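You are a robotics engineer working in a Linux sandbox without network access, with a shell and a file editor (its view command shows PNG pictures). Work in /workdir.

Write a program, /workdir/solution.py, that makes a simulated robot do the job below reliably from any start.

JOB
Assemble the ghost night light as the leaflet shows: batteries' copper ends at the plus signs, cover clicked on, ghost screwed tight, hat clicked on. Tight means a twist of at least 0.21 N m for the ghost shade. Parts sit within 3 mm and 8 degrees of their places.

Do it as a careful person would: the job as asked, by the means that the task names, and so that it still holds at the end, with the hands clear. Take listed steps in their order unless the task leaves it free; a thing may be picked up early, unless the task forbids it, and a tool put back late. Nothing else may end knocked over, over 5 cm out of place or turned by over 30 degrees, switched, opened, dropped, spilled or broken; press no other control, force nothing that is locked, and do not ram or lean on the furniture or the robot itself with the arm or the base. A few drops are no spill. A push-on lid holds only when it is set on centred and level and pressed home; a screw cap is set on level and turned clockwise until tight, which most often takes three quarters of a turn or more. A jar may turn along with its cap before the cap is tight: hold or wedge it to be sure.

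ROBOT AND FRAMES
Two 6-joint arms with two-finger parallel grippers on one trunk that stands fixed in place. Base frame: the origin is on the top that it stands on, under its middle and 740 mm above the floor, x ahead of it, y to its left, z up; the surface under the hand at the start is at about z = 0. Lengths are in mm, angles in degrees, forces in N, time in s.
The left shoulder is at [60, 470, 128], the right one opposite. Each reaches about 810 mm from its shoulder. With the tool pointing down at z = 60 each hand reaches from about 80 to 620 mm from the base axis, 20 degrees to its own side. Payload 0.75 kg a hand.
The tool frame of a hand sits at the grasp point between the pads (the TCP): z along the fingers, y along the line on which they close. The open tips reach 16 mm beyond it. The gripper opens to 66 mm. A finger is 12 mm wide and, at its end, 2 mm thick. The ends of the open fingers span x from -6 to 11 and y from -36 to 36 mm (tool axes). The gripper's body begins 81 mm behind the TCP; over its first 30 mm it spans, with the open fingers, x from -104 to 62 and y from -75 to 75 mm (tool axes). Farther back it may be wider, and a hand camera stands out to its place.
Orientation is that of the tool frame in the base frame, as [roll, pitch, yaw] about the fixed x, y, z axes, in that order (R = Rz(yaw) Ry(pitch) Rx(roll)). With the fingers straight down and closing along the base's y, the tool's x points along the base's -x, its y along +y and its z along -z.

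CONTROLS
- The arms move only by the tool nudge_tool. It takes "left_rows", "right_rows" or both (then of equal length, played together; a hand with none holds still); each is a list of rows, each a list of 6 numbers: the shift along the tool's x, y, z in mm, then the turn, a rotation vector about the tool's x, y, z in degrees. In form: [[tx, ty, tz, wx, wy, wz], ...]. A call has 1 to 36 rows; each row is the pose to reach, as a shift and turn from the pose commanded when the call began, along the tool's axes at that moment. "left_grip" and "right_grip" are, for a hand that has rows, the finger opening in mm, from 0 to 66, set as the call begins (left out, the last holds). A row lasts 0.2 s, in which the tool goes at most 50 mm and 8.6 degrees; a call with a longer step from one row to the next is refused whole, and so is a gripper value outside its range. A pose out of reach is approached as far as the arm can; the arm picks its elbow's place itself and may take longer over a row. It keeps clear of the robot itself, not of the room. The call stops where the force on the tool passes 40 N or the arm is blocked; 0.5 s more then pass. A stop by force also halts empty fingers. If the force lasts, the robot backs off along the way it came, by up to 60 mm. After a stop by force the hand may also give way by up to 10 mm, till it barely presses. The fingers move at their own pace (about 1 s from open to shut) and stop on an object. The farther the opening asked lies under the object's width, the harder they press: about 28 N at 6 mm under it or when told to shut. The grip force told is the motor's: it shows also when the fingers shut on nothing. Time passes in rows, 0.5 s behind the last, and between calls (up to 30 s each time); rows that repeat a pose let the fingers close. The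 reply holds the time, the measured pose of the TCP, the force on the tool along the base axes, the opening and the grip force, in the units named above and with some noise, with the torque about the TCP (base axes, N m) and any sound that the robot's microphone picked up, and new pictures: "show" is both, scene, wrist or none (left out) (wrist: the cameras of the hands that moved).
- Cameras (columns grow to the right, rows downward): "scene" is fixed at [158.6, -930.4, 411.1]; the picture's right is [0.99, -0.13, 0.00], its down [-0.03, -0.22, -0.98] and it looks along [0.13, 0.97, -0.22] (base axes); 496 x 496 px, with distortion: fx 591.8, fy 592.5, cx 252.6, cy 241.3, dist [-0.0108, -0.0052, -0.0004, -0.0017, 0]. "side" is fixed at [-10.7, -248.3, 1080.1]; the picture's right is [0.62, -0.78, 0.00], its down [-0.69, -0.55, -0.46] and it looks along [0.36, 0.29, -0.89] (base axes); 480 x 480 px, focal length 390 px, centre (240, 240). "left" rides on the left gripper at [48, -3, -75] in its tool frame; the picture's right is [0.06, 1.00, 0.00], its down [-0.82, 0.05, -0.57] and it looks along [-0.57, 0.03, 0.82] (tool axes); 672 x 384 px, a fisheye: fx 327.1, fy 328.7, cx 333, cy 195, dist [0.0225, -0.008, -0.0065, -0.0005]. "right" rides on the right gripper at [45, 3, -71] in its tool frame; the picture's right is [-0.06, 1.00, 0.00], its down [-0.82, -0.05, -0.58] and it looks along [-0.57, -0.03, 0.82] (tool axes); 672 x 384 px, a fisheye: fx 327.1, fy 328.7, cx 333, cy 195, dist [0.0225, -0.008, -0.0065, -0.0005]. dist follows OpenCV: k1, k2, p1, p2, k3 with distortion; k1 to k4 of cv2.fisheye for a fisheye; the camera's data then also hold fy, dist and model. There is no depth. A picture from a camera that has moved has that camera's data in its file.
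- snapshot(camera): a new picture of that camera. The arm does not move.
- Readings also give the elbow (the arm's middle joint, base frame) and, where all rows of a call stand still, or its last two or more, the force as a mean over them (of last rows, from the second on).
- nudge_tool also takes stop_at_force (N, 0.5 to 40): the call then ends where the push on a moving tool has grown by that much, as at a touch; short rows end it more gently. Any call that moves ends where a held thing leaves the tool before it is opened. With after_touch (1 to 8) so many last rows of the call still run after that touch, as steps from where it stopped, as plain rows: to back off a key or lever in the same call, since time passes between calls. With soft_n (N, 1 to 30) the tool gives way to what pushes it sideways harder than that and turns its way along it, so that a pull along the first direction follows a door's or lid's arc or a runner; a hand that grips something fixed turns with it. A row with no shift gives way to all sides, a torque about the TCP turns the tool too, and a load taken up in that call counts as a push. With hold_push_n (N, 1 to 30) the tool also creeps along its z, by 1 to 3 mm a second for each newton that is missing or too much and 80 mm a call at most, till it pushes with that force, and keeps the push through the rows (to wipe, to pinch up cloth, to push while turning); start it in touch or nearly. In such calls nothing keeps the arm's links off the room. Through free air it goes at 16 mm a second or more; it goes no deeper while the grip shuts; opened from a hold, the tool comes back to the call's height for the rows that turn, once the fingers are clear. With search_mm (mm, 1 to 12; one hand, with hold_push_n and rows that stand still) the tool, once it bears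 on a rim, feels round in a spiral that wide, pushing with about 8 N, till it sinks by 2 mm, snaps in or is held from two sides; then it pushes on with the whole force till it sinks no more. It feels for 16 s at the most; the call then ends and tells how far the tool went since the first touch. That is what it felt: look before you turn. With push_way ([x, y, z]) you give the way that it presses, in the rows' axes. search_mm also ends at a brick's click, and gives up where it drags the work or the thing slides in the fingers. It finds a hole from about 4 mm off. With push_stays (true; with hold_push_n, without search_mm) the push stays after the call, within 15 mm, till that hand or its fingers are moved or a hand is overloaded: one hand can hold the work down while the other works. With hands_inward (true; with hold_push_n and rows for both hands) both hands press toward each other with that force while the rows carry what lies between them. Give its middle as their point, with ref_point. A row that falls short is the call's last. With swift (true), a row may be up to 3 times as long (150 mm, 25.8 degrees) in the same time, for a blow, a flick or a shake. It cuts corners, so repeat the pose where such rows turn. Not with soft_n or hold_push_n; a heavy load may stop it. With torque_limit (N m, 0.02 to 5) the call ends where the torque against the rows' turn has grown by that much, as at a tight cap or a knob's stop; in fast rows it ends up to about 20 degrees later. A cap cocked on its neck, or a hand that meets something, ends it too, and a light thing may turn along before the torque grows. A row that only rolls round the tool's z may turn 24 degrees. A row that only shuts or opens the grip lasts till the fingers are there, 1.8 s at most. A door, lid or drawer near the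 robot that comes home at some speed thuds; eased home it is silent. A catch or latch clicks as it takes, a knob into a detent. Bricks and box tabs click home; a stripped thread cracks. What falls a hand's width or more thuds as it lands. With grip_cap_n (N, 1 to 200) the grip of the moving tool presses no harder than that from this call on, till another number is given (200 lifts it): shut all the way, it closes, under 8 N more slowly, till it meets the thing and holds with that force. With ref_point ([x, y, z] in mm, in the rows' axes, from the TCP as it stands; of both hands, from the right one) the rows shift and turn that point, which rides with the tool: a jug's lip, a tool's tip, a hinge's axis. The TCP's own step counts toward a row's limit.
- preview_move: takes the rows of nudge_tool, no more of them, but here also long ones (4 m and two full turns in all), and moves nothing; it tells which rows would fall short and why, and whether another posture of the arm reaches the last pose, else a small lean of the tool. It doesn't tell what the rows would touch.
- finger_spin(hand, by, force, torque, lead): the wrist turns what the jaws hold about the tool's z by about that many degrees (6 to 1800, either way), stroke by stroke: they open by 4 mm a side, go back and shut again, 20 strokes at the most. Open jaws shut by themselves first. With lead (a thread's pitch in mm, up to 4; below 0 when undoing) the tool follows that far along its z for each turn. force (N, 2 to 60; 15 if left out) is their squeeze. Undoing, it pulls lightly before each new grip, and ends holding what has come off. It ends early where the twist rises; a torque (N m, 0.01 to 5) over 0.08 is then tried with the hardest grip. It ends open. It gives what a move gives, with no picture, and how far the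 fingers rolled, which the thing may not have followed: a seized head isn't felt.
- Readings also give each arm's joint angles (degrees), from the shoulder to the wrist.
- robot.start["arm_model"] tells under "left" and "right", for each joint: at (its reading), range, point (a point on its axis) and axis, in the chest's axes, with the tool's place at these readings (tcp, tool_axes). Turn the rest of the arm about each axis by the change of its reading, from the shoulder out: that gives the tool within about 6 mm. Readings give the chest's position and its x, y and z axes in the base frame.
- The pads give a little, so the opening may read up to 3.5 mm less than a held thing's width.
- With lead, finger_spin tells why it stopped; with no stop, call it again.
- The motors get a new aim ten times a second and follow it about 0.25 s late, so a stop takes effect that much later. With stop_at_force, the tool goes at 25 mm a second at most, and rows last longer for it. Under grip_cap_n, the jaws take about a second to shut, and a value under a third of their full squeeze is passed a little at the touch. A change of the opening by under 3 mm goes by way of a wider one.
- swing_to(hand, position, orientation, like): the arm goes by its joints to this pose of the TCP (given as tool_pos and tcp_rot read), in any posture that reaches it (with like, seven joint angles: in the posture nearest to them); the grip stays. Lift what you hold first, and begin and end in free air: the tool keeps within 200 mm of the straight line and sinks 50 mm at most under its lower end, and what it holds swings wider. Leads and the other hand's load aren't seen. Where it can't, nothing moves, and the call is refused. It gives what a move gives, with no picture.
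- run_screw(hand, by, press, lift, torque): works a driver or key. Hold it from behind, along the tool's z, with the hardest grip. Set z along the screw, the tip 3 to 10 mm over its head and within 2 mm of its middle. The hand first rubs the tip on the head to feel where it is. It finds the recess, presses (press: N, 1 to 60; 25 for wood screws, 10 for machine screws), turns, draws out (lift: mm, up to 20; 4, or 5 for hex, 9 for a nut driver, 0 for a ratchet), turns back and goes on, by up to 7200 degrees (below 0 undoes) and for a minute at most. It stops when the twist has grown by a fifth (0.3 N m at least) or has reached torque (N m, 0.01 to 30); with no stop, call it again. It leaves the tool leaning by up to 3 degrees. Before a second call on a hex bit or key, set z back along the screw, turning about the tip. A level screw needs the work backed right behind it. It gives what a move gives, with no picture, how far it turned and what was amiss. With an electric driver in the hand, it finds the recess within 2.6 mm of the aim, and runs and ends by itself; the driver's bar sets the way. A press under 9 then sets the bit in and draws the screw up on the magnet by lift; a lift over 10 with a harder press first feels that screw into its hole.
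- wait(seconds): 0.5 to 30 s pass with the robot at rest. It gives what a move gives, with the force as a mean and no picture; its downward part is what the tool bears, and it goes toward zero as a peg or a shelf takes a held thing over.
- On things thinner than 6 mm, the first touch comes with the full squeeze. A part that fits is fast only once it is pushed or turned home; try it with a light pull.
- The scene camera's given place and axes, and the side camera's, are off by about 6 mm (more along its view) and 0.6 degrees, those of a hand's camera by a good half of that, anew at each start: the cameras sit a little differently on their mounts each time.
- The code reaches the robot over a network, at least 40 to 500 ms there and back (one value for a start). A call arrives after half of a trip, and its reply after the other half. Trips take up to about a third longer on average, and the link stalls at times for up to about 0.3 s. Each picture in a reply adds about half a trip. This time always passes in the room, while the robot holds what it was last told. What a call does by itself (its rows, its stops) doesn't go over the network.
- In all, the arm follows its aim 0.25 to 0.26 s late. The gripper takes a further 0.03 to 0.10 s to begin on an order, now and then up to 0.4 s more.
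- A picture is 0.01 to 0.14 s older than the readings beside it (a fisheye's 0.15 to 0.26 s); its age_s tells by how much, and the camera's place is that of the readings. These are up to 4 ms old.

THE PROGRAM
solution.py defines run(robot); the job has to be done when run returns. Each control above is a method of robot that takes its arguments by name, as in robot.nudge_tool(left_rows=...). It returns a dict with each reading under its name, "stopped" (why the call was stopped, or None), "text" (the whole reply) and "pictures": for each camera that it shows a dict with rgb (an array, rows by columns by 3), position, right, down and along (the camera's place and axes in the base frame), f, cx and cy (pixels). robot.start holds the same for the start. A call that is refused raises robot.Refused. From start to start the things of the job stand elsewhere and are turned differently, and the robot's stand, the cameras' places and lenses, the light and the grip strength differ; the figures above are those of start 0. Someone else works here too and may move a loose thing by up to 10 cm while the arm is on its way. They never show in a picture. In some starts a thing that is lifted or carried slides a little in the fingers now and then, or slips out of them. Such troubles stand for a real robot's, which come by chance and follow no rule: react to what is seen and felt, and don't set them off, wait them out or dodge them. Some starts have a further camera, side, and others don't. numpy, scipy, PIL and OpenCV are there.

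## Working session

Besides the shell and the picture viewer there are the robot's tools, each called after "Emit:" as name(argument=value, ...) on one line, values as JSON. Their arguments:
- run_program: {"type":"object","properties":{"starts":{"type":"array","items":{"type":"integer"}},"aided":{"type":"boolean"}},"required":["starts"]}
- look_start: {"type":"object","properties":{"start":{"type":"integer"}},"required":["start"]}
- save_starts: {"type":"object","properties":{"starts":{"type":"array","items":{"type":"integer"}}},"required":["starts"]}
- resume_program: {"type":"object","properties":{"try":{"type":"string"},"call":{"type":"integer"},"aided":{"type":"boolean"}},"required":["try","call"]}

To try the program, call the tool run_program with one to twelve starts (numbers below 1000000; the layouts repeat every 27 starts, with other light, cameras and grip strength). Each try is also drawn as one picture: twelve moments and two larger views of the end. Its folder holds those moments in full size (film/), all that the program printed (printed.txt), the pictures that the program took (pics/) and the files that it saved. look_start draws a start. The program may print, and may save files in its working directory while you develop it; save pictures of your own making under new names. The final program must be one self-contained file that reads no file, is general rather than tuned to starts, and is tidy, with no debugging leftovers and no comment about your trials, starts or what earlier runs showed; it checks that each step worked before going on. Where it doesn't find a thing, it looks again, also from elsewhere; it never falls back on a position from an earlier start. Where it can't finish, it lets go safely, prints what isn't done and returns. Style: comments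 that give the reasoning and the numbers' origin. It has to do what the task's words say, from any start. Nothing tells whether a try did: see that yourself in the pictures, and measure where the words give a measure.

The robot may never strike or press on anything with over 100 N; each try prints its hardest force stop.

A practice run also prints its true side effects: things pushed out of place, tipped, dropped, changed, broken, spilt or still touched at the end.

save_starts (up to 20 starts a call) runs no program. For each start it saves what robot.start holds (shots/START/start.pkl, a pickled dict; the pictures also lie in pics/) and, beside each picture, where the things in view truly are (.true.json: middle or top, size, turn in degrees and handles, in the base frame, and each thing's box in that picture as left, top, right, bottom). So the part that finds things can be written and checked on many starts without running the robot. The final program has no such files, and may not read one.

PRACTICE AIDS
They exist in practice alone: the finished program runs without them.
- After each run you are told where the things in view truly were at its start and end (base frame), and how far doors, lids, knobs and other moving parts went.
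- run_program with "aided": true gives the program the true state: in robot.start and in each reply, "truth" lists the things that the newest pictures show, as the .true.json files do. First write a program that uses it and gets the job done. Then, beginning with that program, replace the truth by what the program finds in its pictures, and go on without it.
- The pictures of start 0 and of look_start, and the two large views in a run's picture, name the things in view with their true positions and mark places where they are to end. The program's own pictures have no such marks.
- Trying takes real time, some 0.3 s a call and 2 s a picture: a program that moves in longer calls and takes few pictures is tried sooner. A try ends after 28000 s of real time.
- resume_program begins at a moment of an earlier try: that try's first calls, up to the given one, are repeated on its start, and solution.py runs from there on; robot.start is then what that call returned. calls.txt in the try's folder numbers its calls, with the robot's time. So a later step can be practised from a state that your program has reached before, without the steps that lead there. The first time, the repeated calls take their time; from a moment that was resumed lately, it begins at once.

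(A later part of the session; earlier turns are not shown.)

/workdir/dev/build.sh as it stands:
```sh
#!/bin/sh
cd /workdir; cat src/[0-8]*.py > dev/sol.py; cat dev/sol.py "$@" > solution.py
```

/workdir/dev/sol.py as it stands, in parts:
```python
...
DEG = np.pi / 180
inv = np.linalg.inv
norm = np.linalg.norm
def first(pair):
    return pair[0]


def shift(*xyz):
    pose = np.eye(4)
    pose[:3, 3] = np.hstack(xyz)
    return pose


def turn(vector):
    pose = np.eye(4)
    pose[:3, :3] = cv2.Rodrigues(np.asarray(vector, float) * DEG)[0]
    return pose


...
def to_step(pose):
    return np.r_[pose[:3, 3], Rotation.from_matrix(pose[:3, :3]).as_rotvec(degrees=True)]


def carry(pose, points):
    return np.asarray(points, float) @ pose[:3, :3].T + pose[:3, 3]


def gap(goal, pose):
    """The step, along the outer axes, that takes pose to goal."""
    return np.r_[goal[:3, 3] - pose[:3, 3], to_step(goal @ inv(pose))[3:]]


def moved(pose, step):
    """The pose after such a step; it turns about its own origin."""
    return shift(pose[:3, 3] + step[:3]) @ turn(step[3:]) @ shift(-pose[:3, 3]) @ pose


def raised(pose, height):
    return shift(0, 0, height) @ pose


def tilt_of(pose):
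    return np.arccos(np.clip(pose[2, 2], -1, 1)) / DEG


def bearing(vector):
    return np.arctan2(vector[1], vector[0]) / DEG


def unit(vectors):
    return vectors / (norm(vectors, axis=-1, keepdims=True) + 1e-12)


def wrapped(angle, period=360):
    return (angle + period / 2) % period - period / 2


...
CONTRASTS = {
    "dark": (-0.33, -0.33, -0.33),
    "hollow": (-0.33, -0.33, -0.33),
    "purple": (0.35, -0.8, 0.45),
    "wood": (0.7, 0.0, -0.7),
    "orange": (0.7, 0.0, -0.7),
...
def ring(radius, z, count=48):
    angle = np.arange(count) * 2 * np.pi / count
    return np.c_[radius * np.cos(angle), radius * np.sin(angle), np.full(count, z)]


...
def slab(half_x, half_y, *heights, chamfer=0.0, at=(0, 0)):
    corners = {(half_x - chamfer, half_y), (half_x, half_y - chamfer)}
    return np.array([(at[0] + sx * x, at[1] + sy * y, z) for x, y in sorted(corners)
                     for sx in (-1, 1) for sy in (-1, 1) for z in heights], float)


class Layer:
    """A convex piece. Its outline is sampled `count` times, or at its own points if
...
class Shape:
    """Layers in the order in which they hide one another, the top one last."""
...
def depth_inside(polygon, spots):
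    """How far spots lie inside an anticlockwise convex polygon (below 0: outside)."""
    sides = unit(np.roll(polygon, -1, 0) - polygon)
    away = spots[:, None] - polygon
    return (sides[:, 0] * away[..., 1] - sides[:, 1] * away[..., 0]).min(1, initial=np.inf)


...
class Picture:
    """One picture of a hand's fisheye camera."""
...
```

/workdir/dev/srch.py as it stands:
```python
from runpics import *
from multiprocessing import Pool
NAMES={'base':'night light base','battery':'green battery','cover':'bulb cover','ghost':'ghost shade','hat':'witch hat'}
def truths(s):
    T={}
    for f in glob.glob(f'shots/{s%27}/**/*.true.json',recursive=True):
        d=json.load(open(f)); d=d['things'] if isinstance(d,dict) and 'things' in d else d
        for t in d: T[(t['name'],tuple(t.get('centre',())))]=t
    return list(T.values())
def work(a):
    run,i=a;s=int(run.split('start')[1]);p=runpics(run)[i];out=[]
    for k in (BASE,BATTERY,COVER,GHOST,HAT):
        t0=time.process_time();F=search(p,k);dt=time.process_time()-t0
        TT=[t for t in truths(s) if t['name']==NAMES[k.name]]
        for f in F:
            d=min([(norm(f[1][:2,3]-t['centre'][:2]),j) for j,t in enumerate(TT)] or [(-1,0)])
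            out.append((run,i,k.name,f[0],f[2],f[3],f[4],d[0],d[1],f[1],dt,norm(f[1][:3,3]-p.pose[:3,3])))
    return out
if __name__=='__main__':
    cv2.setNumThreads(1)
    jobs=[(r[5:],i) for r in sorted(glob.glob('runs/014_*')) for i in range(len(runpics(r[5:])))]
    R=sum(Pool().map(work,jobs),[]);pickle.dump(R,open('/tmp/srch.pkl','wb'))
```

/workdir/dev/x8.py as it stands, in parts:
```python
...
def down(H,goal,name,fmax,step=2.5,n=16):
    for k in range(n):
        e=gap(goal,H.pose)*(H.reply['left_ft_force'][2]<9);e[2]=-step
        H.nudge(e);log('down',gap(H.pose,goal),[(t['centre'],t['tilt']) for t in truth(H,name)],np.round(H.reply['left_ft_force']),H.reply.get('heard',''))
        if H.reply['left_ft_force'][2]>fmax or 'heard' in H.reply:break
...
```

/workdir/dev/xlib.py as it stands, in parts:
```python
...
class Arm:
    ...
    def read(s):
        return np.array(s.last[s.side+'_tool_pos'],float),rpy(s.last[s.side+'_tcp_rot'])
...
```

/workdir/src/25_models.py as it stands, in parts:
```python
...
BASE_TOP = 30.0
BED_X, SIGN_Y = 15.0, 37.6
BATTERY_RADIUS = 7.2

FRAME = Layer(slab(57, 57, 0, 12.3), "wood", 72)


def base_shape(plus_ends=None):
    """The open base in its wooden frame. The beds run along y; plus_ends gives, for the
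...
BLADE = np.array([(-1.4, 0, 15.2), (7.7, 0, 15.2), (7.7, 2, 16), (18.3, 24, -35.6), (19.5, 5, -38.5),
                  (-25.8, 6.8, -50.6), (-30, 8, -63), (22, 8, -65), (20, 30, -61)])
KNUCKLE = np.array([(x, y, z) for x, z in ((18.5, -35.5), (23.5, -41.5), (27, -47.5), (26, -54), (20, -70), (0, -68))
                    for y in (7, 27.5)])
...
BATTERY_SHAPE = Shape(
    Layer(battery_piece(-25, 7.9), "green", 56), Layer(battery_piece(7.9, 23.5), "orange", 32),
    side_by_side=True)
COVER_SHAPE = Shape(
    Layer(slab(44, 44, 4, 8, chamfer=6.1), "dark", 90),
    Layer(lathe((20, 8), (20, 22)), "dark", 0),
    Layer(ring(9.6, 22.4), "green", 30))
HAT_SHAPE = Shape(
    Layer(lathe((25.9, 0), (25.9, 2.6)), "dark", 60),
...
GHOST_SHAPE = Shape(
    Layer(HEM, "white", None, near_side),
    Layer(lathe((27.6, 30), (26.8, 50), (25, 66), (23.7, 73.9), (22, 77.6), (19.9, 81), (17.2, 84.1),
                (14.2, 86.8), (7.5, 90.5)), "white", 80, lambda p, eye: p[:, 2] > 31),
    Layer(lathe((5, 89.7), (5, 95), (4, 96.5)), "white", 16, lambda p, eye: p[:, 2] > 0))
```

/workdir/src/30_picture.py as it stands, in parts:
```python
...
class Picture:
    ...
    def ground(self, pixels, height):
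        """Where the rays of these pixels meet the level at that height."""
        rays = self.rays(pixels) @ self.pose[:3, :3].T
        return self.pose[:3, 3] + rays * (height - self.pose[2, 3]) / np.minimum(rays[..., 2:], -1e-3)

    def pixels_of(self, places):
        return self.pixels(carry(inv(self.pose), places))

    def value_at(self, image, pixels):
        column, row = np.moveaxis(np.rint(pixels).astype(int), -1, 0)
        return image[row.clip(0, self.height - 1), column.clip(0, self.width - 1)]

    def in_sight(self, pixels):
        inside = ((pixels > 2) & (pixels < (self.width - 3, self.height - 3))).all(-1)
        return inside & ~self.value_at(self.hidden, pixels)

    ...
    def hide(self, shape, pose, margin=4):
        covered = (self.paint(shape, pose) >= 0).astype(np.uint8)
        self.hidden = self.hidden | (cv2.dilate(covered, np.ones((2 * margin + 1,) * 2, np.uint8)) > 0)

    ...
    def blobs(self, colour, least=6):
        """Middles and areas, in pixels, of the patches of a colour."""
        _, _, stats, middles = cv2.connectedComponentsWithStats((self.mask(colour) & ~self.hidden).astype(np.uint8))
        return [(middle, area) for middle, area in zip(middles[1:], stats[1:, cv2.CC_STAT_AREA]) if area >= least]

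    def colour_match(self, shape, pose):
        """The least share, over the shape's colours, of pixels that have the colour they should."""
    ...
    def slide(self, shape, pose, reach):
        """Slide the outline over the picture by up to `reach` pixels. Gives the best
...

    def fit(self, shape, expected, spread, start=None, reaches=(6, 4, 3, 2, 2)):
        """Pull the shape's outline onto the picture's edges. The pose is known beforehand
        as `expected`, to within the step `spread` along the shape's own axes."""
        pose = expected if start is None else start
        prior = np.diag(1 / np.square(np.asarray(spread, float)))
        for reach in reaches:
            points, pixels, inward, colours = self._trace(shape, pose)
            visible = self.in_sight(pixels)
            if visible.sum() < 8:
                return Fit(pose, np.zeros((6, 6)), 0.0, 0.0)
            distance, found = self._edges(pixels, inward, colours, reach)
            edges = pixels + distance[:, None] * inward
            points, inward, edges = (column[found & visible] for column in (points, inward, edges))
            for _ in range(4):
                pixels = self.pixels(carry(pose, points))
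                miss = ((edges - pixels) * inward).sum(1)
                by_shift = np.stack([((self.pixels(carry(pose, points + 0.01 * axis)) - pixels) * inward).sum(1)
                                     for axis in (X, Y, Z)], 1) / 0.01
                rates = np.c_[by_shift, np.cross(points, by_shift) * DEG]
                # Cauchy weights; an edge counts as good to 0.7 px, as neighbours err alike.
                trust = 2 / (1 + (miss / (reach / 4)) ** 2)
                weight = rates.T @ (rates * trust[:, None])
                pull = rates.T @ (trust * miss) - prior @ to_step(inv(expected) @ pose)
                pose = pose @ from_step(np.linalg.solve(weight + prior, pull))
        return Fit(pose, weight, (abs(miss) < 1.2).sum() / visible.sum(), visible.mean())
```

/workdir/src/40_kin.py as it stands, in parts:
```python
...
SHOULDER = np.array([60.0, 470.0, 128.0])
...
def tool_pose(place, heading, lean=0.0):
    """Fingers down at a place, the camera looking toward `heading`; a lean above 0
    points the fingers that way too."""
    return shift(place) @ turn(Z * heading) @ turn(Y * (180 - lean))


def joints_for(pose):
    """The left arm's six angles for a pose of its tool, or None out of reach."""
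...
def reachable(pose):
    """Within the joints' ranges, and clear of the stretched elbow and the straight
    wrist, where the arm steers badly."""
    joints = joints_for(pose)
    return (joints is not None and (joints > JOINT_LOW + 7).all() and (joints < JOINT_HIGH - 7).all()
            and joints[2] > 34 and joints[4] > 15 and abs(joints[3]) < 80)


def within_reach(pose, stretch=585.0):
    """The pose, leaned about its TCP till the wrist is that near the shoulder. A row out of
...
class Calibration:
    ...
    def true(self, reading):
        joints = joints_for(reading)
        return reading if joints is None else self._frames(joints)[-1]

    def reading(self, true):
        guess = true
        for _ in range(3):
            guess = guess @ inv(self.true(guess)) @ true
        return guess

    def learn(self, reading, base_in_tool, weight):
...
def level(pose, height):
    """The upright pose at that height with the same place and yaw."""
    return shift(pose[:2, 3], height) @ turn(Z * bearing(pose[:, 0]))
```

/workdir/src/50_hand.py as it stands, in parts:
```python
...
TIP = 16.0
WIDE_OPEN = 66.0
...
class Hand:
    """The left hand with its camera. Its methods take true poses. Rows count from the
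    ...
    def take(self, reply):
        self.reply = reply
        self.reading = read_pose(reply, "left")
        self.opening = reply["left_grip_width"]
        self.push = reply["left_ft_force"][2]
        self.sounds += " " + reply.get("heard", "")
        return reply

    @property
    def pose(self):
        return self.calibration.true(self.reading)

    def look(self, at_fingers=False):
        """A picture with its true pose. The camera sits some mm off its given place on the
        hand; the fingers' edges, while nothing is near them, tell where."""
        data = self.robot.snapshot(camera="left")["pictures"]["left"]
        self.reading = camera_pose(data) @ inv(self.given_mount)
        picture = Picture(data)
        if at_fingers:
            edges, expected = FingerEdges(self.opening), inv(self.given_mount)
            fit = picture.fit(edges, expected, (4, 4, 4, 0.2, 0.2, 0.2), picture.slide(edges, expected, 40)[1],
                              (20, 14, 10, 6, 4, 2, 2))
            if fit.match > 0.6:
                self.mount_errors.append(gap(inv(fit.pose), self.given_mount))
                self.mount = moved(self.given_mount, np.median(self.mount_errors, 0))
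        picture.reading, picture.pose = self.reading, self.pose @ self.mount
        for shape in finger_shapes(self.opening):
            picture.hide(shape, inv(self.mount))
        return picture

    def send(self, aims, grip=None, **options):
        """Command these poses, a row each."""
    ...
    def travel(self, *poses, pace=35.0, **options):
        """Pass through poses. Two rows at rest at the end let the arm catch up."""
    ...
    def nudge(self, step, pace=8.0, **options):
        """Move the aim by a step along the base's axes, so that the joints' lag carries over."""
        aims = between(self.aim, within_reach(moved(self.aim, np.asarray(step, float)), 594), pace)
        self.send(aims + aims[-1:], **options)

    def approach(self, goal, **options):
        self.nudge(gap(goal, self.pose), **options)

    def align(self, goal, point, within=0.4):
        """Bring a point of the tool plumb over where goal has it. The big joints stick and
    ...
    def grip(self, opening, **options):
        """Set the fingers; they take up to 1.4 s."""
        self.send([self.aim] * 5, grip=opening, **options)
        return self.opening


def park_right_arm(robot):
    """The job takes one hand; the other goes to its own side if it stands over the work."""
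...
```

View /workdir/pics/m.png

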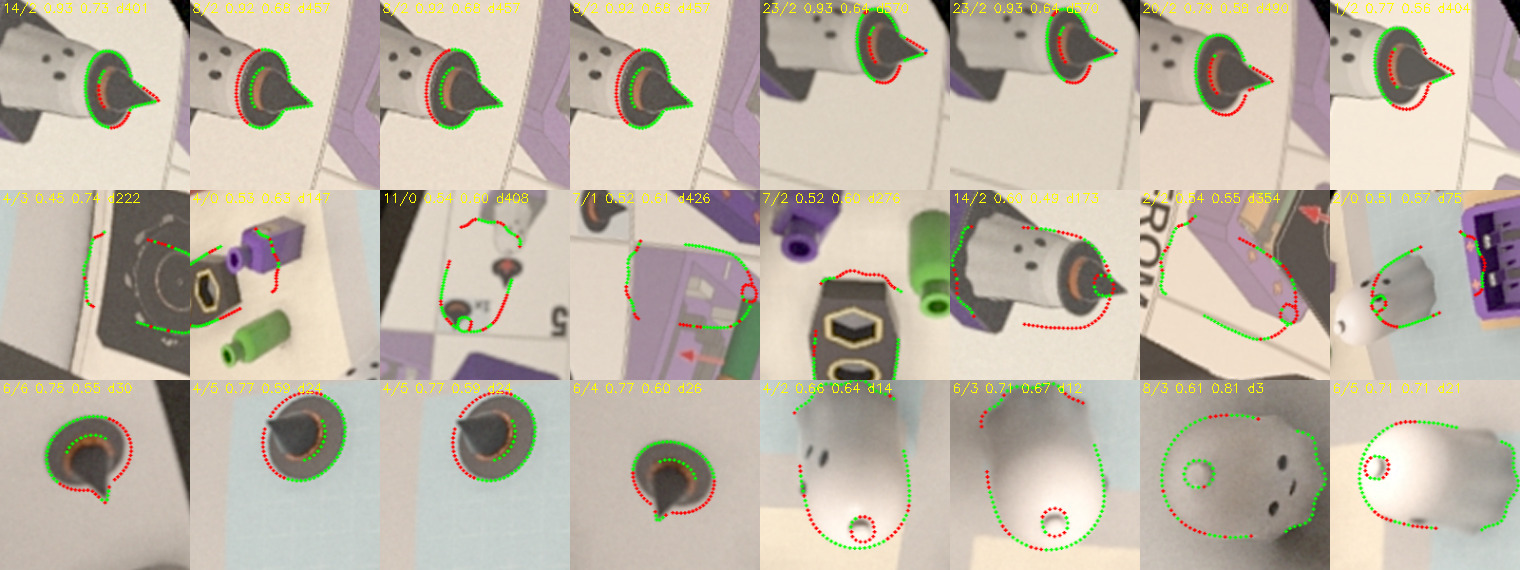

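```bash
cd /workdir && python3 - <<'E'
s=open('src/30_picture.py').read()
s=s.replace('''    def fit(self, shape, expected, spread, start=None, reaches=(6, 4, 3, 2, 2)):
        """Pull the shape's outline onto the picture's edges. The pose is known beforehand
        as `expected`, to within the step `spread` along the shape's own axes."""
        pose = expected if start is None else start
        prior = np.diag(1 / np.square(np.asarray(spread, float)))
''','''    def fit(self, shape, expected, spread, start=None, reaches=(8, 6, 4, 3, 2, 2), within=np.eye(4)):
        """Pull the shape's outline onto the picture's edges. The pose is known beforehand as
        `expected`, give or take the step `spread` of a frame in which the shape has the pose `within`."""
        pose = expected if start is None else start
        to_frame = np.kron(np.eye(2), within[:3, :3])
        to_frame[:3, 3:] = np.cross(within[:3, 3], within[:3, :3].T).T * DEG
        prior = to_frame.T @ np.diag(np.asarray(spread, float) ** -2) @ to_frame
''')
open('src/30_picture.py','w').write(s)
s=open('src/25_models.py').read()
s=s.replace('''HAT_SHAPE = Shape(''','''CLOSED_SHAPE = Shape(
    FRAME, Layer(slab(44, 44, 12, BASE_TOP, chamfer=6.1), "purple", 0),
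    *(Layer(layer.points + Z * COVER_SEAT, layer.colour, layer.count) for layer in COVER_SHAPE.layers))
HAT_SHAPE = Shape(''').replace('''BATTERY_RADIUS = 7.2
''','''BATTERY_RADIUS = 7.2
# Heights of the parts' origins in place. The ghost rests on the neck's thread, then runs down it.
BATTERY_SEAT, COVER_SEAT, GHOST_LOOSE, GHOST_SEAT = 16.5, 26.0, 42.0, 34.0
HAT_ON_GHOST = 89.0
THREAD_PITCH = 2.4
''')
open('src/25_models.py','w').write(s)
E
cat > src/60_parts.py <<'E'
# ----------------------------------------------------------------- the parts

class Kind:
    """A kind of thing. `seed` is the colour by which it is first spotted, with that patch's
    area in mm2; `yaws` are the turns to try, within the shape's symmetry; `rest` is the height of
    its origin on the table; `spread` how far a true pose may be from a good guess."""

    def __init__(self, name, shape, seed, yaws, rest, spread, grip_height=0.0, width=0.0, openings=()):
        self.name, self.shape, self.seed, self.rest, self.spread = name, shape, seed, rest, spread
        self.lies = [raised(turn(Z * yaw), rest) for yaw in yaws]
        self.grip_height, self.width, self.openings = grip_height, width, openings
        self.top = shape.points[:, 2].max()


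# The grip heights put the fingertips 5 mm under a battery's axis, 2 mm over the cover's plate
# and the hat's brim, and on the ghost's straight wall. Widths are as the gripper reads them.
BASE = Kind("base", base_shape(), ("purple", 7000), range(0, 180, 10), 0, (15, 15, 15, 4, 4, 8))
BATTERY = Kind("battery", BATTERY_SHAPE, ("green", 450), range(0, 360, 15), BATTERY_RADIUS, (8, 8, 1.5, 0.01, 3, 10),
               11, 13.2, (32, 23))
COVER = Kind("cover", COVER_SHAPE, ("green", 260), range(0, 90, 9), 0, (8, 8, 3, 2, 2, 10), 26, 39.6, (58,))
GHOST = Kind("ghost", GHOST_SHAPE, None, (0, 13, 27), 0, (8, 8, 1.5, 0.4, 0.4, 10), 64, 51.7, (66,))
HAT = Kind("hat", HAT_SHAPE, None, (0,), 0, (8, 8, 2, 1, 1, 0.01), 20.5, 26.6, (46,))


def on_bench(place):
    """In front of the robot and within the left arm's stretch."""
    return place[0] > 20 and 120 < norm(place[:2] - SHOULDER[:2]) < 760


def spot(picture, shape, guess, reach, spread, **options):
    """The shape's true pose if it shows within `reach` pixels of a guess, else None. Things in
    plain sight match by 0.7 or more, an empty place by 0.5 at most."""
    expected = inv(picture.pose) @ guess
    fit = picture.fit(shape, expected, spread, picture.slide(shape, expected, reach)[1], **options)
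    return picture.pose @ fit.pose if fit.match > 0.58 and fit.seen > 0.35 else None


def search(picture, kind, lies=None):
    """Every such thing that the picture seems to show, as (quality, pose), the surest first."""
    shape, to_camera, eye = kind.shape, inv(picture.pose), picture.pose[:3, 3]

    def laid(lie, point, pixel):
        point = carry(lie, point)
        return shift(picture.ground(pixel, point[2]) - point) @ lie

    def slid(pose, reach):
        score, found = picture.slide(shape, to_camera @ pose, reach)
        return score, laid(pose, shape.middle, picture.pixels(carry(found, shape.middle)))

    if kind.seed:
        colour, area = kind.seed
        point = next(layer.points.mean(0) for layer in shape.layers if layer.colour == colour)
        pixels = [pixel for pixel, size in picture.blobs(colour)
                  if 0.1 < size * (norm(picture.ground(pixel, point[2]) - eye) / picture.focal[0]) ** 2 / area < 3]
    else:
        point = shape.middle
        pixels = np.mgrid[16:picture.width:40, 12:picture.height:40].reshape(2, -1).T
        pixels = pixels[picture.in_sight(pixels)]
    rough = []
    for pixel in pixels:
        guesses = [laid(lie, point, pixel) for lie in lies or kind.lies]
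        if on_bench(guesses[0][:3, 3]) and norm(guesses[0][:3, 3] - eye) < 620:
            rough.append(max((slid(guess, 22) for guess in guesses), key=first))
    found = []
    for _, pose in sorted(rough, key=first, reverse=True)[:6]:
        fit = picture.fit(shape, to_camera @ slid(pose, 6)[1], kind.spread, reaches=(5, 4, 3, 2, 2))
        # Chance edges reach a quality of about 0.3, the things themselves 0.5 to 0.95.
        quality = fit.match * picture.slide(shape, fit.pose, 0)[0]
        if quality > 0.38 and fit.seen > 0.5 and picture.colour_match(shape, fit.pose) > 0.05:
            found.append((quality, picture.pose @ fit.pose))
    return sorted(found, key=first, reverse=True)


E
cat > src/65_bench.py <<'E'
# ----------------------------------------------------------------- the bench

class Trouble(Exception):
    """A step didn't work out, and may be tried again."""


# The tallest thing is the ghost on the base (131 mm); the fingertips, a held part's foot and the
# arm's sag of up to 15 mm all clear what lies under them with the TCP at this height.
CARRY_HEIGHT = 190.0
# Place, heading and lean. Between them these views show all that the left arm reaches
# in front of the robot at least twice, and stay short of the leaflets at the back.
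LOOKOUTS = [((400, 360, 250), -90, -22), ((390, 150, 230), -90, -12), ((210, 130, 240), -90, -15),
            ((220, 330, 250), -90, -25), ((300, 230, 250), 0, -20), ((320, 230, 230), -180, -10)]
MORE_LOOKOUTS = [((340, 90, 210), -40, -5), ((260, 60, 210), -110, -5), ((240, 200, 210), -170, -5),
                 ((260, 380, 210), -170, -10), ((300, 360, 220), 70, -10), ((370, 330, 210), 15, -5),
                 ((370, 190, 210), -10, -5)]
# Close views of the base from all sides, as offsets from it: they bring out the wrist's errors.
BASE_VIEWS = [((10, 10, 150), -160, -10), ((0, 0, 155), -90, -20), ((0, 0, 170), 0, -20), ((-25, -25, 150), 40, 0)]


def apart(pose, other):
    return norm(pose[:3, 3] - other[:3, 3])


class Bench:
    """What is known of the things on the table, and the looking that it takes."""

    def __init__(self, hand):
        self.hand = hand
        self.shape = BASE.shape
        self.play = np.eye(4)
        self.loose = []
        self.fitted = []
        self.plus_ends = None

    @property
    def base(self):
        """The base as last seen: it has about 1 mm of play in its frame."""
        return self.hand.calibration.base @ self.play

    def cross_to(self, goal, **options):
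        """Up, over all that stands on the table, and down."""
        ends = [raised(pose, CARRY_HEIGHT - pose[2, 3]) for pose in (self.hand.pose, goal) if pose[2, 3] < CARRY_HEIGHT]
        self.hand.travel(*ends, goal, **options)

    def view(self, place, heading, lean, **options):
        try:
            self.cross_to(tool_pose(place, heading, lean))
        except Stopped:
            pass
        return self.hand.look(**options)

    def sight_base(self, picture):
        """Find the base in a picture and learn the arm's errors from it. True if it shows."""
        hand, calibration = self.hand, self.hand.calibration
        for kind, seat in self.fitted:
            if kind in (GHOST, HAT):
                picture.hide(kind.shape, inv(picture.pose) @ self.base @ seat)
        if len(calibration.sights) < 6:
            guesses = [pose for _, pose in search(picture, BASE)[:1]]
        else:
            guesses = [calibration.base]
        for guess in guesses:
            if calibration.sights:
                if apart(guess, calibration.base) > 70:
                    continue
                guess = guess @ turn(Z * 180 * (guess[:, 0] @ calibration.base[:, 0] < 0))
            start = picture.slide(self.shape, inv(picture.pose) @ guess, 16)[1]
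            fit = picture.fit(self.shape, start, (10, 10, 10, 3, 3, 3))
            if fit.match > 0.7 and fit.seen > 0.4:
                calibration.learn(picture.reading, hand.mount @ fit.pose, fit.weight)
                picture.pose = calibration.true(picture.reading) @ hand.mount
                body = picture.fit(Shape(*self.shape.layers[1:]), inv(picture.pose) @ calibration.base,
                                   (2, 2, 0.3, 0.05, 0.05, 1), fit.pose, (3, 2, 2))
                self.play = level(inv(calibration.base) @ picture.pose @ body.pose, 0)
                return True
        return False

    def survey(self):
        """Find the base, calibrate the arm on it, read its signs and note where the parts lie."""
        hand, calibration = self.hand, self.hand.calibration
        pictures = []
        for count, lookout in enumerate(LOOKOUTS + MORE_LOOKOUTS):
            if count < len(LOOKOUTS) or len(calibration.sights) < 3:
                pictures.append(self.view(*lookout, at_fingers=True))
                self.sight_base(pictures[-1])
        if len(calibration.sights) < 2:
            raise Trouble("the night light's base isn't to be seen")
        for offset, heading, lean in BASE_VIEWS:
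            hand.travel(tool_pose(self.base[:3, 3] + offset, heading, lean))
            pictures.append(hand.look())
            self.sight_base(pictures[-1])
        for picture in pictures:
            picture.pose = calibration.true(picture.reading) @ hand.mount
        self.plus_ends = [self.plus_end(x, pictures[-len(BASE_VIEWS):]) for x in (-BED_X, BED_X)]
        self.shape = base_shape(self.plus_ends)
        for kind, count in ((BATTERY, 2), (COVER, 1), (GHOST, 1), (HAT, 1)):
            self.loose += [(kind, pose) for pose in self.agreed(kind, pictures, count)]

    def plus_end(self, x, pictures):
        """The sign of y at a bed's plus sign, which is orange where the other end is not."""
        votes = 0.0
        for picture in pictures:
            pixels = picture.pixels_of(carry(self.base, [[(x + arm, end * SIGN_Y, BASE_TOP + 0.6) for arm in (-2.5, 0, 2.5)]
                                                         for end in (-1, 1)]))
            if picture.in_sight(pixels).all():
                votes += (picture.value_at(picture.log, pixels) @ CONTRASTS["orange"]).mean(1) @ (-1, 1)
        if abs(votes) < 0.15:
            raise Trouble("the plus signs can't be read")
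        return np.sign(votes)

    def agreed(self, kind, pictures, count=1):
        """Loose things that two pictures put at the same place. The drawings on the leaflet
        look like the parts, but don't lie on the table, so two views disagree about them."""
        once, twice = [], []
        taken = [self.base @ seat for other, seat in self.fitted if other is kind]
        for picture in pictures:
            found = [pose for _, pose in search(picture, kind)]
            for pose in found:
                if any(apart(pose, other) < 10 for other in once) and all(apart(pose, other) > 11 for other in twice + taken):
                    twice.append(pose)
            if len(twice) >= count:
                break
            once += found
        return twice[:count]

    def locate(self, kind, near=None):
        """Look for a part anew: first round where it went missing, then everywhere."""
        views = MORE_LOOKOUTS + LOOKOUTS
        if near is not None:
            def how_far(view):
                place, heading, lean = view
                return norm(carry(shift(place) @ turn(Z * heading), X * (110 + 4 * lean))[:2] - near[:2, 3])
            views = sorted(views, key=how_far)
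        for pose in self.agreed(kind, (self.view(*view) for view in views)):
            self.loose = [(other, place) for other, place in self.loose if other is not kind or apart(place, pose) > 12]
            return pose
        raise Trouble(f"no loose {kind.name} is to be seen")

    def claim(self, kind, near=None):
        """The pose of the next part to fetch; `near` is where the last try lost it."""
        for i, (other, _) in enumerate(self.loose):
            if other is kind and near is None:
                return self.loose.pop(i)[1]
        return self.locate(kind, near)

    def obstacles(self):
        """Each piece of what stands about, as its outline on the table and its height."""
        things = [(self.shape, self.base)] + [(kind.shape, pose) for kind, pose in self.loose]
        things += [(kind.shape, self.base @ seat) for kind, seat in self.fitted]
        pieces = [carry(pose, layer.points) for shape, pose in things for layer in shape.layers] + [MAST]
        return [(cv2.convexHull(np.float32(piece[:, :2]))[:, 0], piece[:, 2].max()) for piece in pieces]


E
cat > src/68_grasp.py <<'E'
# -------------------------------------------------------------------- grasps

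# The camera mast stands on the robot's origin.
MAST = ring(55, 1000, 12)
# Points on the underside of the gripper's body and of its camera, in the tool's axes.
BODY = np.array([(x, y, -81) for x in (-104, -75, -45, -20, 20, 62) for y in (-75, -50, -25, 0, 25, 50, 75)
                 if abs(x) + abs(y) < 131] + [(x, y, -62) for x in (35, 52, 70) for y in (-22, 0, 22)], float)


def grasp_at(kind, pose, heading):
    """The tool's pose for gripping a part; a battery is gripped across, whatever the heading."""
    if kind is BATTERY:
        heading += wrapped(bearing(pose[:, 0]) - heading, 180)
    # A single picture tells height to about 2 mm: less than that over the table means on it.
    height = pose[2, 3] if pose[2, 3] > kind.rest + 2 else kind.rest
    return within_reach(tool_pose((*pose[:2, 3], height + kind.grip_height), heading))


def grasp_cost(kind, grasp, opening, obstacles):
    if not reachable(grasp):
        return np.inf
    edges = np.linspace(BLADE[[0, 1, 2, 2]], BLADE[[5, 4, 3, 8]], 8).reshape(-1, 3)
    fingers = np.vstack([(np.vstack([edges, KNUCKLE]) + Y * opening / 2) * (1, side, 1) for side in (-1, 1)])
    cost = 0.0
    # The fingers are placed to about 2 mm; the body, farther from what is aimed by, less well.
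    for points, margin in ((carry(grasp, fingers), 7), (carry(grasp, BODY), 22)):
        room = min(np.maximum(-depth_inside(outline, points[:, :2]), points[:, 2] - top).min() for outline, top in obstacles)
        cost += 40 * max(1 - room / margin, 0) ** 2
        # The leaflets stand just behind the parts and lean back by 1 in 2: stick out little that way.
        cost += 0.5 * max((points @ (1, 0, -0.5)).max() - 430, 0)
    # Slanting jaws would tip an upright part; a battery only rolls between them.
    slant = abs(np.arcsin(grasp[2, 1])) / DEG
    return cost + slant * (0.3 if kind is BATTERY else 6) + 0.03 * abs(joints_for(grasp)[5]) - 0.2 * opening


def choose_grasp(kind, pose, obstacles):
    """The heading and the opening that leave most room round the hand."""
    outward = bearing(pose[:3, 3] - SHOULDER)
    headings = bearing(pose[:, 0]) + np.array([0, 180]) if kind is BATTERY else outward + np.arange(-160, 161, 10)
    cost, heading, opening = min((grasp_cost(kind, grasp_at(kind, pose, heading), opening, obstacles), heading, opening)
                                 for heading in headings for opening in kind.openings)
    if cost == np.inf:
        raise Trouble(f"the {kind.name} lies out of reach")
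    return heading, opening


def centred(kind, held):
    """A part's pose in the hand once the jaws have squared it and pushed it to their middle."""
    axis = held[:3, 0 if kind is BATTERY else 2]
    return moved(held, np.r_[0, -held[1, 3], 0, np.cross(axis, unit(axis * (1, 0, 1))) / DEG])


E
cat > src/70_job.py <<'E'
# ------------------------------------------------------------------- the job

class Job:
    def __init__(self, robot):
        self.hand = Hand(robot)
        self.bench = Bench(self.hand)
        self.kind = None
        self.held = None
        self.taken_from = None
        self.last_seen = None

    # Picking up and carrying

    def watch(self, reach):
        """See the part again where it should lie: someone may have moved it."""
        pose = spot(self.hand.look(), self.kind.shape, self.last_seen, reach, self.kind.spread)
        if pose is None:
            raise Trouble(f"the {self.kind.name} isn't where it was")
        self.last_seen = pose
        return pose

    def fetch(self):
        hand, kind = self.hand, self.kind
        self.last_seen = pose = self.bench.claim(kind, self.last_seen)
        heading, opening = choose_grasp(kind, pose, self.bench.obstacles())
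        # From this far back the fingertips are 10 mm over the part's top.
        clear = kind.top - kind.grip_height + TIP + 10
        self.bench.cross_to(grasp_at(kind, pose, heading) @ shift(0, 0, -clear - 35), grip=opening)
        # The joints' lag stays the same only while they keep moving one way, so each move goes down.
        for back, reach in ((clear, 30), (6, 20), (0, 12)):
            goal = within_reach(grasp_at(kind, self.watch(reach), heading) @ shift(0, 0, -back))
            hand.approach(goal)
            hand.align(goal @ shift(0, 0, goal[2, 3] - hand.pose[2, 3]), Z * 10, within=0.6 if back == 0 else 1.5)
        pose = self.watch(8)
        self.taken_from = hand.pose
        held = centred(kind, inv(hand.pose) @ pose)
        if abs(hand.grip(0) - kind.width) > 3.5:
            hand.grip(opening)
            raise Trouble(f"the fingers missed the {kind.name}")
        self.held = held
        hand.nudge((0, 0, 45, 0, 0, 0), pace=12)

    def holding(self):
        if self.held is not None and self.hand.opening < self.kind.width - 6:
            self.last_seen, self.held = self.hand.pose, None
        return self.held is not None

    def inspect(self):
        """See how the part sits in the fingers, where it may slide or swing, and the base past it."""
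        hand, kind = self.hand, self.kind
        picture = hand.look()
        for reach, spread in ((8, (1.5, 0.3, 1, 0.5, 4, 3)), (40, (6, 0.5, 6, 1, 12, 10))):
            pose = spot(picture, kind.shape, hand.pose @ self.held, reach, spread, within=self.held)
            if pose is not None:
                self.held = inv(hand.pose) @ pose
                picture.hide(kind.shape, inv(hand.mount) @ self.held)
                self.bench.sight_base(picture)
                return
        raise Trouble(f"the {kind.name} doesn't show in the fingers")

    def tool_for(self, seat):
        return self.bench.base @ seat @ inv(self.held)

    def easiest(self, seats):
        """Of seats that come to the same, the one that suits the wrist best."""
        seats = [seat for seat in seats if reachable(self.tool_for(seat))]
        if not seats:
            raise Trouble(f"the {self.kind.name} can't be brought to its place as it is held")
        return min(seats, key=lambda seat: norm(joints_for(self.tool_for(seat))[[3, 5]] * (3, 1)))

    def hover(self, seat, heights):
        """Bring the part down over its seat, looking again at each height."""
        hand = self.hand
        self.bench.cross_to(raised(self.tool_for(seat), heights[0]))
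        for height in heights[1:]:
            self.inspect()
            hand.approach(raised(self.tool_for(seat), height))
            hand.align(self.tool_for(seat), self.held[:3, 3])

    def height_over(self, seat):
        return (self.hand.pose @ self.held)[2, 3] - seat[2, 3]

    def lower(self, seat, most):
        """Go down in small steps till the part snaps in or bears `most` newtons. The force reading
        holds some 5 N of friction; the joints give 1 mm for 1.5 N, which tells the push better."""
        hand = self.hand
        hand.sounds = ""
        free_lag, push = hand.lag, 0.0
        while push < most and hand.push < most + 12 and "snap" not in hand.sounds and self.height_over(seat) > -6:
            hand.nudge((0, 0, -2, 0, 0, 0))
            push = 1.5 * (hand.lag - free_lag)
            if push < 2.5:
                hand.align(self.tool_for(seat), self.held[:3, 3], within=0.7)
        return "snap" in hand.sounds

    def let_go(self, opening, rise=60):
        self.hand.grip(opening)
        self.held = None
        self.hand.nudge((0, 0, rise, 0, 0, 0), pace=10)

    def check(self, seat):
        """See that the part is in its seat, and count it as fitted."""
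        hand, kind = self.hand, self.kind
        pose = spot(hand.look(), kind.shape, self.bench.base @ seat, 12, kind.spread)
        if pose is None:
            raise Trouble(f"the {kind.name} doesn't sit in its place")
        self.bench.fitted.append((kind, seat))

    # The steps

    def insert_battery(self, attempt):
        bed = len(self.bench.fitted)
        seat = shift((-BED_X, BED_X)[bed], 0, BATTERY_SEAT) @ turn(Z * 90 * self.bench.plus_ends[bed])
        # A battery's roll is of no account: take the one that leaves the jaws level.
        across = Y * np.sign(self.held[1, 1])
        self.held = moved(self.held, np.r_[0, 0, 0, np.cross(self.held[:3, 1], across) / DEG])
        self.hover(self.easiest([seat]), (55, 32, 20))
        if not self.lower(seat, 16):
            raise Trouble("the battery didn't snap in")
        self.let_go(22)
        self.check(seat)

    def close_cover(self, attempt):
        seat = self.easiest([raised(turn(Z * (yaw + 90 * attempt)), COVER_SEAT) for yaw in (0, 180)])
        self.hover(seat, (45, 22, 11))
        if not self.lower(seat, 16):
            raise Trouble("the cover didn't snap on")
        self.let_go(55, 90)
        self.check(seat)
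        self.bench.shape = CLOSED_SHAPE
        self.bench.sight_base(self.hand.look())

    def set_ghost(self, attempt):
        seat = self.easiest([raised(turn(Z * yaw), GHOST_LOOSE) for yaw in range(0, 360, 15)])
        self.hover(seat, (55, 30, 16))
        self.lower(seat, 6)
        if self.height_over(seat) > 3.5:
            raise Trouble("the ghost didn't go over the neck")
        self.let_go(WIDE_OPEN, 75)
        self.screw(seat)

    def put_hat(self, attempt):
        seat = self.easiest([raised(turn(Z * yaw), GHOST_SEAT + HAT_ON_GHOST) for yaw in range(0, 360, 15)])
        self.hover(seat, (50, 28, 16))
        if not self.lower(seat, 14):
            raise Trouble("the hat didn't snap on")
        self.let_go(46, 70)
        self.check(seat)

    def install(self, kind, step):
        self.kind, self.last_seen = kind, None
        attempt = 0
        for _ in range(8):
            try:
                if not self.holding():
                    self.fetch()
                attempt += 1
                return step(attempt - 1)
            except (Trouble, Stopped) as trouble:
                why = trouble
                print(f"Trying again: {why}")
        raise Trouble(why)

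    def assemble(self):
        self.bench.survey()
        self.install(BATTERY, self.insert_battery)
        self.install(BATTERY, self.insert_battery)
        self.install(COVER, self.close_cover)
        self.install(GHOST, self.set_ghost)
        self.install(HAT, self.put_hat)


E
python3 - <<'E'
s=open('/workdir/src/50_hand.py').read()
s=s.replace('''    def look(self, at_fingers''','''    @property
    def lag(self):
        """How far the tool stays above its aim."""
        return self.reading[2, 3] - self.aim[2, 3]

    def look(self, at_fingers''')
open('/workdir/src/50_hand.py','w').write(s)
E
dev/build.sh; cat > dev/gr.py <<'E'
from srch import *
K={v:k for n,v in NAMES.items() for k in (BATTERY,COVER,GHOST,HAT) if k.name==n}
class H: pass
for s in range(27):
    T=truths(s);b=[t for t in T if t['name']=='night light base']
    if not b: b=[{'centre':[361,183]}]
    h=H();h.calibration=H();h.calibration.base=shift(b[0]['centre'][:2],0);B=Bench(h)
    B.loose=[(K[t['name']],shift(t['centre'][:2],t['centre'][2] if 'batt' in t['name'] else 0)@turn(Z*t['yaw'])) for t in T if t['name'] in K]
    L=[t for t in T if t['name']=='leaflet' and t['centre'][1]>0];o=''
    for k in (BATTERY,BATTERY,COVER,GHOST,HAT):
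        if not any(a is k for a,_ in B.loose): continue
        p=B.claim(k);ob=B.obstacles();hd,op=choose_grasp(k,p,ob);G=grasp_at(k,p,hd)
        P=carry(G,BODY);room=lambda P,ob:min(np.maximum(-depth_inside(a,P[:,:2]),P[:,2]-t).min() for a,t in ob)
        Fi=carry(G,np.vstack([(np.vstack([BLADE,KNUCKLE])+Y*op/2)*(1,sd,1) for sd in(-1,1)]))
        lf=min([(-(carry(inv(shift(l['centre'][:2],0)@turn(Z*(l['yaw']+90))),np.vstack([P,Fi]))@(1,0,-.5)+96)).min() for l in L] or [999])
        bo=room(Fi,[(np.float32(ring(21,0)[:,:2]+t['centre'][:2]),70) for t in T if 'bottle' in t['name']])
        o+=' |%s h%4d t%2d f%2d b%2d%s%s'%(k.name[0],wrapped(hd),180-tilt_of(G),min(99,room(Fi,ob)),min(99,room(P,ob)),' L%d'%lf if lf<50 else '',' B%d'%bo if bo<30 else '')
        if k is GHOST:B.fitted.append((k,shift(0,0,34)))
    print(s,o)
E
./py dev/gr.py
```

```text
0  |b h-139 t 0 f66 b69 L23 |b h-142 t 0 f35 b50 |c h -13 t 0 f67 b77 |g h -56 t 0 f71 b95 |h h -74 t 0 f79 b57
1  |b h-119 t 0 f85 b72 |b h  48 t 0 f92 b83 |c h-170 t 0 f99 b91 |g h -49 t19 f78 b52 |h h -55 t 0 f36 b22
2  |b h -70 t 0 f40 b73 |b h 163 t 0 f17 b18 |c h  -3 t 0 f99 b99 |g h -53 t 0 f61 b94 |h h -68 t 0 f78 b70
3  |b h 167 t 0 f33 b67 |b h-114 t 0 f33 b52 |c h  -1 t 0 f99 b99 |g h -54 t 7 f86 b86 |h h -68 t 0 f76 b67
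4  |b h   1 t 0 f57 b52 |b h-121 t 0 f15 b56 |c h -25 t 0 f52 b77 |g h -52 t 4 f85 b89 |h h -72 t 0 f48 b67
5  |b h -57 t 0 f30 b50 |b h -13 t 0 f19 b 8 |c h -17 t 0 f90 b77 |g h -72 t 0 f69 b98 |h h -63 t 0 f32 b24
6  |b h-102 t 0 f17 b64 |b h  -1 t 0 f48 b56 |c h -44 t 0 f48 b77 |g h -67 t 0 f67 b79 |h h -77 t 0 f73 b36
7  |b h -95 t 0 f35 b58 L20 |b h -45 t 0 f16 b55 |c h-175 t 0 f47 b75 |g h 179 t 0 f52 b99 |h h -72 t 0 f76 b67
8  |b h -22 t 0 f14 b33 |b h-149 t 2 f86 b74 |c h 178 t 0 f49 b75 |g h -78 t 0 f81 b61 |h h -61 t 0 f24 b23
9  |b h -82 t 0 f51 b21 |b h-108 t 0 f43 b50 |c h -32 t 0 f61 b77 |g h -54 t 0 f88 b99 |h h -65 t 0 f55 b70
10  |b h-144 t 0 f40 b50 |b h -61 t 0 f13 b 8 |c h -18 t 0 f87 b77 |g h -54 t 0 f69 b95 |h h -74 t 0 f77 b56
11  |b h -36 t 0 f80 b29 |b h  39 t 0 f23 b50 |c h 177 t 0 f46 b77 |g h -60 t 0 f52 b96 |h h -59 t 0 f38 b40
12  |b h  14 t 0 f36 b52 |b h-125 t 0 f38 b50 |c h-173 t 0 f85 b76 |g h -40 t 6 f50 b71 |h h -90 t 0 f55 b43
13  |b h   1 t 0 f39 b66 |b h -34 t 0 f47 b52 |c h -23 t 0 f50 b77 |g h -62 t 0 f66 b79 |h h -69 t 0 f48 b71
14  |b h -68 t 0 f72 b24 |b h  10 t 0 f52 b52 |c h -58 t 0 f45 b22 |g h-178 t 0 f67 b98 |h h -70 t 0 f32 b12
15  |b h  -6 t 0 f63 b52 |b h -77 t 0 f32 b53 |c h -42 t 0 f99 b83 |g h -41 t 5 f66 b89 L46 |h h -60 t 0 f49 b52
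16  |b h-129 t 0 f25 b48 |b h -27 t 0 f41 b57 |c h -16 t 0 f99 b85 |g h -52 t 0 f35 b83 |h h -67 t 0 f59 b63
17  |b h -73 t 0 f54 b69 |b h -12 t 0 f48 b52 |c h -45 t 0 f91 b77 |g h-174 t 0 f57 b98 |h h-141 t 0 f24 b12
18  |b h -58 t 0 f45 b41 L44 |b h  30 t 0 f55 b33 |c h -20 t 0 f68 b77 |g h-176 t 0 f61 b99 |h h -68 t 0 f99 b90 B29
19  |b h -54 t 0 f42 b69 |b h 169 t 0 f52 b69 L16 |c h-165 t 0 f99 b99 |g h -54 t 0 f63 b96 |h h -73 t 0 f99 b83
20  |b h  34 t 0 f37 b50 |b h  15 t 0 f88 b69 |c h 179 t 0 f50 b76 |g h -52 t10 f83 b73 |h h -62 t 0 f42 b52
21  |b h  13 t 0 f69 b68 |b h -44 t 0 f47 b72 |c h -21 t 0 f59 b77 |g h -51 t 0 f52 b79 |h h -63 t 0 f86 b70 B23
22  |b h-110 t 0 f45 b10 |b h 175 t 0 f41 b67 L40 |c h-177 t 0 f57 b77 |g h -64 t 0 f59 b98 |h h -94 t 0 f17 b 3
23  |b h  61 t 0 f12 b43 |b h   6 t 0 f59 b75 |c h-171 t 0 f85 b86 |g h-177 t 0 f57 b99 |h h -64 t 0 f40 b56
24  |b h -71 t 0 f 9 b52 |b h -34 t 0 f60 b76 |c h -23 t 0 f52 b77 |g h -56 t 0 f65 b79 |h h -70 t 0 f51 b72
25  |b h  88 t 0 f23 b10 |b h-153 t 0 f39 b10 |c h -23 t 0 f74 b77 |g h -71 t 0 f53 b83 |h h -66 t 0 f71 b56
26  |b h -74 t 0 f20 b55 |b h -38 t 0 f14 b34 |c h -80 t 0 f72 b25 |g h-176 t 0 f63 b99 |h h -94 t 0 f11 b10
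```

```bash
cd /workdir && cat > dev/trace.py <<'E'

# ---- dev tracing
import pickle as _pk
np.set_printoptions(precision=1,suppress=True,linewidth=200)
_LOG=open('log.txt','w');_PICS=[]
def log(*a): print(*[('['+' '.join('%.1f'%v for v in x)+']' if isinstance(x,np.ndarray) and x.ndim==1 else '%.2f'%x if isinstance(x,float) else x) for x in a],file=_LOG,flush=True)
class Spy:
    def __init__(s,robot): s.r=robot;s.start=robot.start;s.Refused=robot.Refused;s.n=0;s.last=robot.start
    def __getattr__(s,name):
        def f(**k):
            r=getattr(s.r,name)(**k);s.n+=1;s.last=r
            if name=='snapshot': return r
            o={a:b for a,b in k.items() if not a.endswith('rows')}
            extra={a:b for a,b in r.items() if a not in s.start and a not in('left_mean force','right_mean force','stops so far') and 'joints allow' not in a and 'stopped' not in a}
            if 'left_tool_pos' in r:
                log('  #%d t%.0f'%(s.n,r['time']),name[:5],np.array(k['left_rows'][-1]) if 'left_rows' in k else '',o or '','@',np.array(r['left_tool_pos']),'F',np.round(r['left_ft_force']).astype(int).tolist(),'Mz',r['left_moment'][2],'g',r['left_grip_width'],r['stopped'] or '',extra or '')
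            return r
        return f
_look=Hand.look
def _l(s,*a,**k):
    p=_look(s,*a,**k);p.index=len(_PICS);_PICS.append(dict(call=s.robot.n,reading=p.reading,pose=p.pose,mount=s.mount,opening=s.opening,fits=[]));return p
Hand.look=_l
_fit=Picture.fit
def _name(shape): return next((n for n,v in globals().items() if v is shape),'FINGERS' if isinstance(shape,FingerEdges) else 'base')
def _f(s,shape,expected,spread,*a,**k):
    F=_fit(s,shape,expected,spread,*a,**k);s.lastfit=F
    if hasattr(s,'index'):_PICS[s.index]['fits'].append((_name(shape),expected,F.pose,F.match,F.seen))
    return F
Picture.fit=_f
_spot=spot
def spot(p,shape,guess,*a,**k):
    r=_spot(p,shape,guess,*a,**k);F=p.lastfit;log('spot',p.index,_name(shape)[:-6],gap(p.pose@F.pose,guess),'z',float((p.pose@F.pose)[2,3]),'m',float(F.match),'s',float(F.seen),'FAIL' if r is None else '');return r
NAMES={'base':'night light base','battery':'green battery','cover':'bulb cover','ghost':'ghost shade','hat':'witch hat'}
def tr(robot,*names): return [(t['centre'],t['yaw'],t['tilt']) for t in robot.last.get('truth',[]) if t['name'] in [NAMES[n] for n in names]]
def wrap(cls,name,after):
    old=getattr(cls,name)
    def f(s,*a,**k):
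        try: r=old(s,*a,**k)
        except (Trouble,Stopped) as e:
            if not hasattr(e,'told'): e.told=1;log('TROUBLE in',name,e)
            raise
        after(s,r,*a);return r
    setattr(cls,name,f)
wrap(Bench,'sight_base',lambda s,r,p:log('base',p.index,r,to_step(s.play),*([float(p.lastfit.match),float(p.lastfit.seen)] if hasattr(p,'lastfit') else [])))
wrap(Bench,'survey',lambda s,r:log('SURVEY',to_step(s.base),s.plus_ends,[(k.name,p[:3,3].round().tolist()) for k,p in s.loose]))
wrap(Bench,'locate',lambda s,r,*a:log('LOCATE',a[0].name,to_step(r)))
wrap(Job,'fetch',lambda s,r:log('FETCHED',s.kind.name,to_step(turn(Y*180)@s.held),tr(s.hand.robot,s.kind.name)))
wrap(Job,'inspect',lambda s,r:log('held',to_step(turn(Y*180)@s.held)))
wrap(Job,'lower',lambda s,r,seat,*a:log('LOWER',s.kind.name,r,gap(s.hand.pose@s.held,s.bench.base@seat),tr(s.hand.robot,s.kind.name,'base')))
wrap(Job,'check',lambda s,r,*a:log('CHECKED',s.kind.name,tr(s.hand.robot,s.kind.name)))
for _n in ('insert_battery','close_cover','set_ghost','put_hat'): wrap(Job,_n,lambda s,r,*a:None)
def dump(): _pk.dump(_PICS,open('pics.pkl','wb'))
E
cat > dev/y2.py <<'E'
def screw(self,seat):
    H=self.hand;b=bearing(self.bench.base[:3,3]-SHOULDER);self.last_seen=self.bench.base@seat
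    G=lambda:tool_pose((*self.last_seen[:2,3],GHOST_LOOSE+62),b+160)
    H.travel(raised(G(),80),raised(G(),55));self.watch(15);H.approach(raised(G(),20));self.watch(10);H.approach(raised(G(),5));H.approach(G());self.watch(10)
    log('vs base',gap(self.last_seen,self.bench.base@seat))
    for stroke in range(6):
        H.align(G(),Z*10,.3);H.grip(0);log('STROKE',stroke,gap(H.pose,G()),tr(H.robot,'ghost','base'))
        try:
            for k in range(2):
                H.send([H.aim@shift(0,0,j*5/360*3)@turn(Z*j*5) for j in range(1,33)],torque_limit=.3);log('turn',gap(H.pose,G())[:3],tr(H.robot,'ghost','base'))
        except Stopped:
            log('stopped',tr(H.robot,'ghost','base'),H.reply['text'])
            for k in range(6):
                H.send([H.aim@turn(Z*1)]*3)
                log('tight',k,H.reply['left_moment'],to_step(inv(H.reading)@H.aim)[5].round(2),tr(H.robot,'ghost','base'),H.reply.get('heard',''))
            break
        H.grip(66);H.send([H.aim@turn(Z*-20*j) for j in list(range(1,9))]);H.send([H.aim@turn(Z*-20*j) for j in list(range(1,9))+[8]]);H.look()
    self.let_go(66,80);self.check(shift(0,0,GHOST_SEAT))
Job.screw=screw
def run(robot):
    robot=Spy(robot)
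    try: park_right_arm(robot);Job(robot).assemble()
    finally: dump()
E
dev/build.sh dev/trace.py dev/y2.py
```

```text
(no output)
```

Emit:
run_program(starts=[7], aided=true)

```text
start 7: the program ran to its end; ended at 436 s after 284 calls; force stops 0; side effects: none; picture: runs/015_start7/film.png
truly, at the start (base frame, mm): green battery middle [504.0, 324.0, 7.0], turned 85.0 degrees; green battery middle [275.0, 258.0, 7.0], turned 135.0 degrees; bulb cover middle [416.0, 368.0, 11.0], turned 159.0 degrees; ghost shade middle [471.0, 114.0, 48.0], turned -157.0 degrees; witch hat middle [183.0, 69.0, 23.0], turned -67.0 degrees; square potion bottle middle [341.0, -42.0, 35.0], turned -115.0 degrees; six-sided potion bottle middle [261.0, -87.0, 35.0], turned -75.0 degrees; round potion bottle middle [416.0, -82.0, 35.0], turned -70.0 degrees; oval potion bottle middle [261.0, -162.0, 35.0], turned -110.0 degrees; night light base middle [361.0, 233.0, 15.0], turned -90.0 degrees; leaflet middle [650.0, 308.0, 133.0], turned -85.0 degrees; pumpkin stopper middle [261.0, -265.0, 26.0], turned -90.0 degrees; potion stand middle [366.0, -247.0, 10.0], turned -90.0 degrees; eyeball stopper middle [261.0, -310.0, 25.0], turned -90.0 degrees
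truly, at the end (base frame, mm): green battery middle [346.0, 233.0, 17.0], turned -92.0 degrees; green battery middle [376.0, 233.0, 17.0], turned -91.0 degrees; bulb cover middle [361.0, 233.0, 37.0], turned -91.0 degrees; ghost shade middle [361.0, 233.0, 83.0], turned -11.0 degrees; witch hat middle [361.0, 233.0, 147.0], turned -37.0 degrees; night light base middle [361.0, 233.0, 15.0], turned -91.0 degrees; eyeball stopper middle [261.0, -310.0, 25.0], turned -90.0 degrees; pumpkin stopper middle [261.0, -265.0, 26.0], turned -90.0 degrees; potion stand middle [366.0, -247.0, 10.0], turned -90.0 degrees; leaflet middle [650.0, 308.0, 133.0], turned -85.0 degrees; square potion bottle middle [341.0, -42.0, 35.0], turned -115.0 degrees; oval potion bottle middle [261.0, -162.0, 35.0], turned -110.0 degrees; round potion bottle middle [416.0, -82.0, 35.0], turned -70.0 degrees; six-sided potion bottle middle [261.0, -87.0, 35.0], turned -75.0 degrees; leaflet middle [645.0, -247.0, 133.0], turned -90.0 degrees
Trying again: the ghost didn't go over the neck
```

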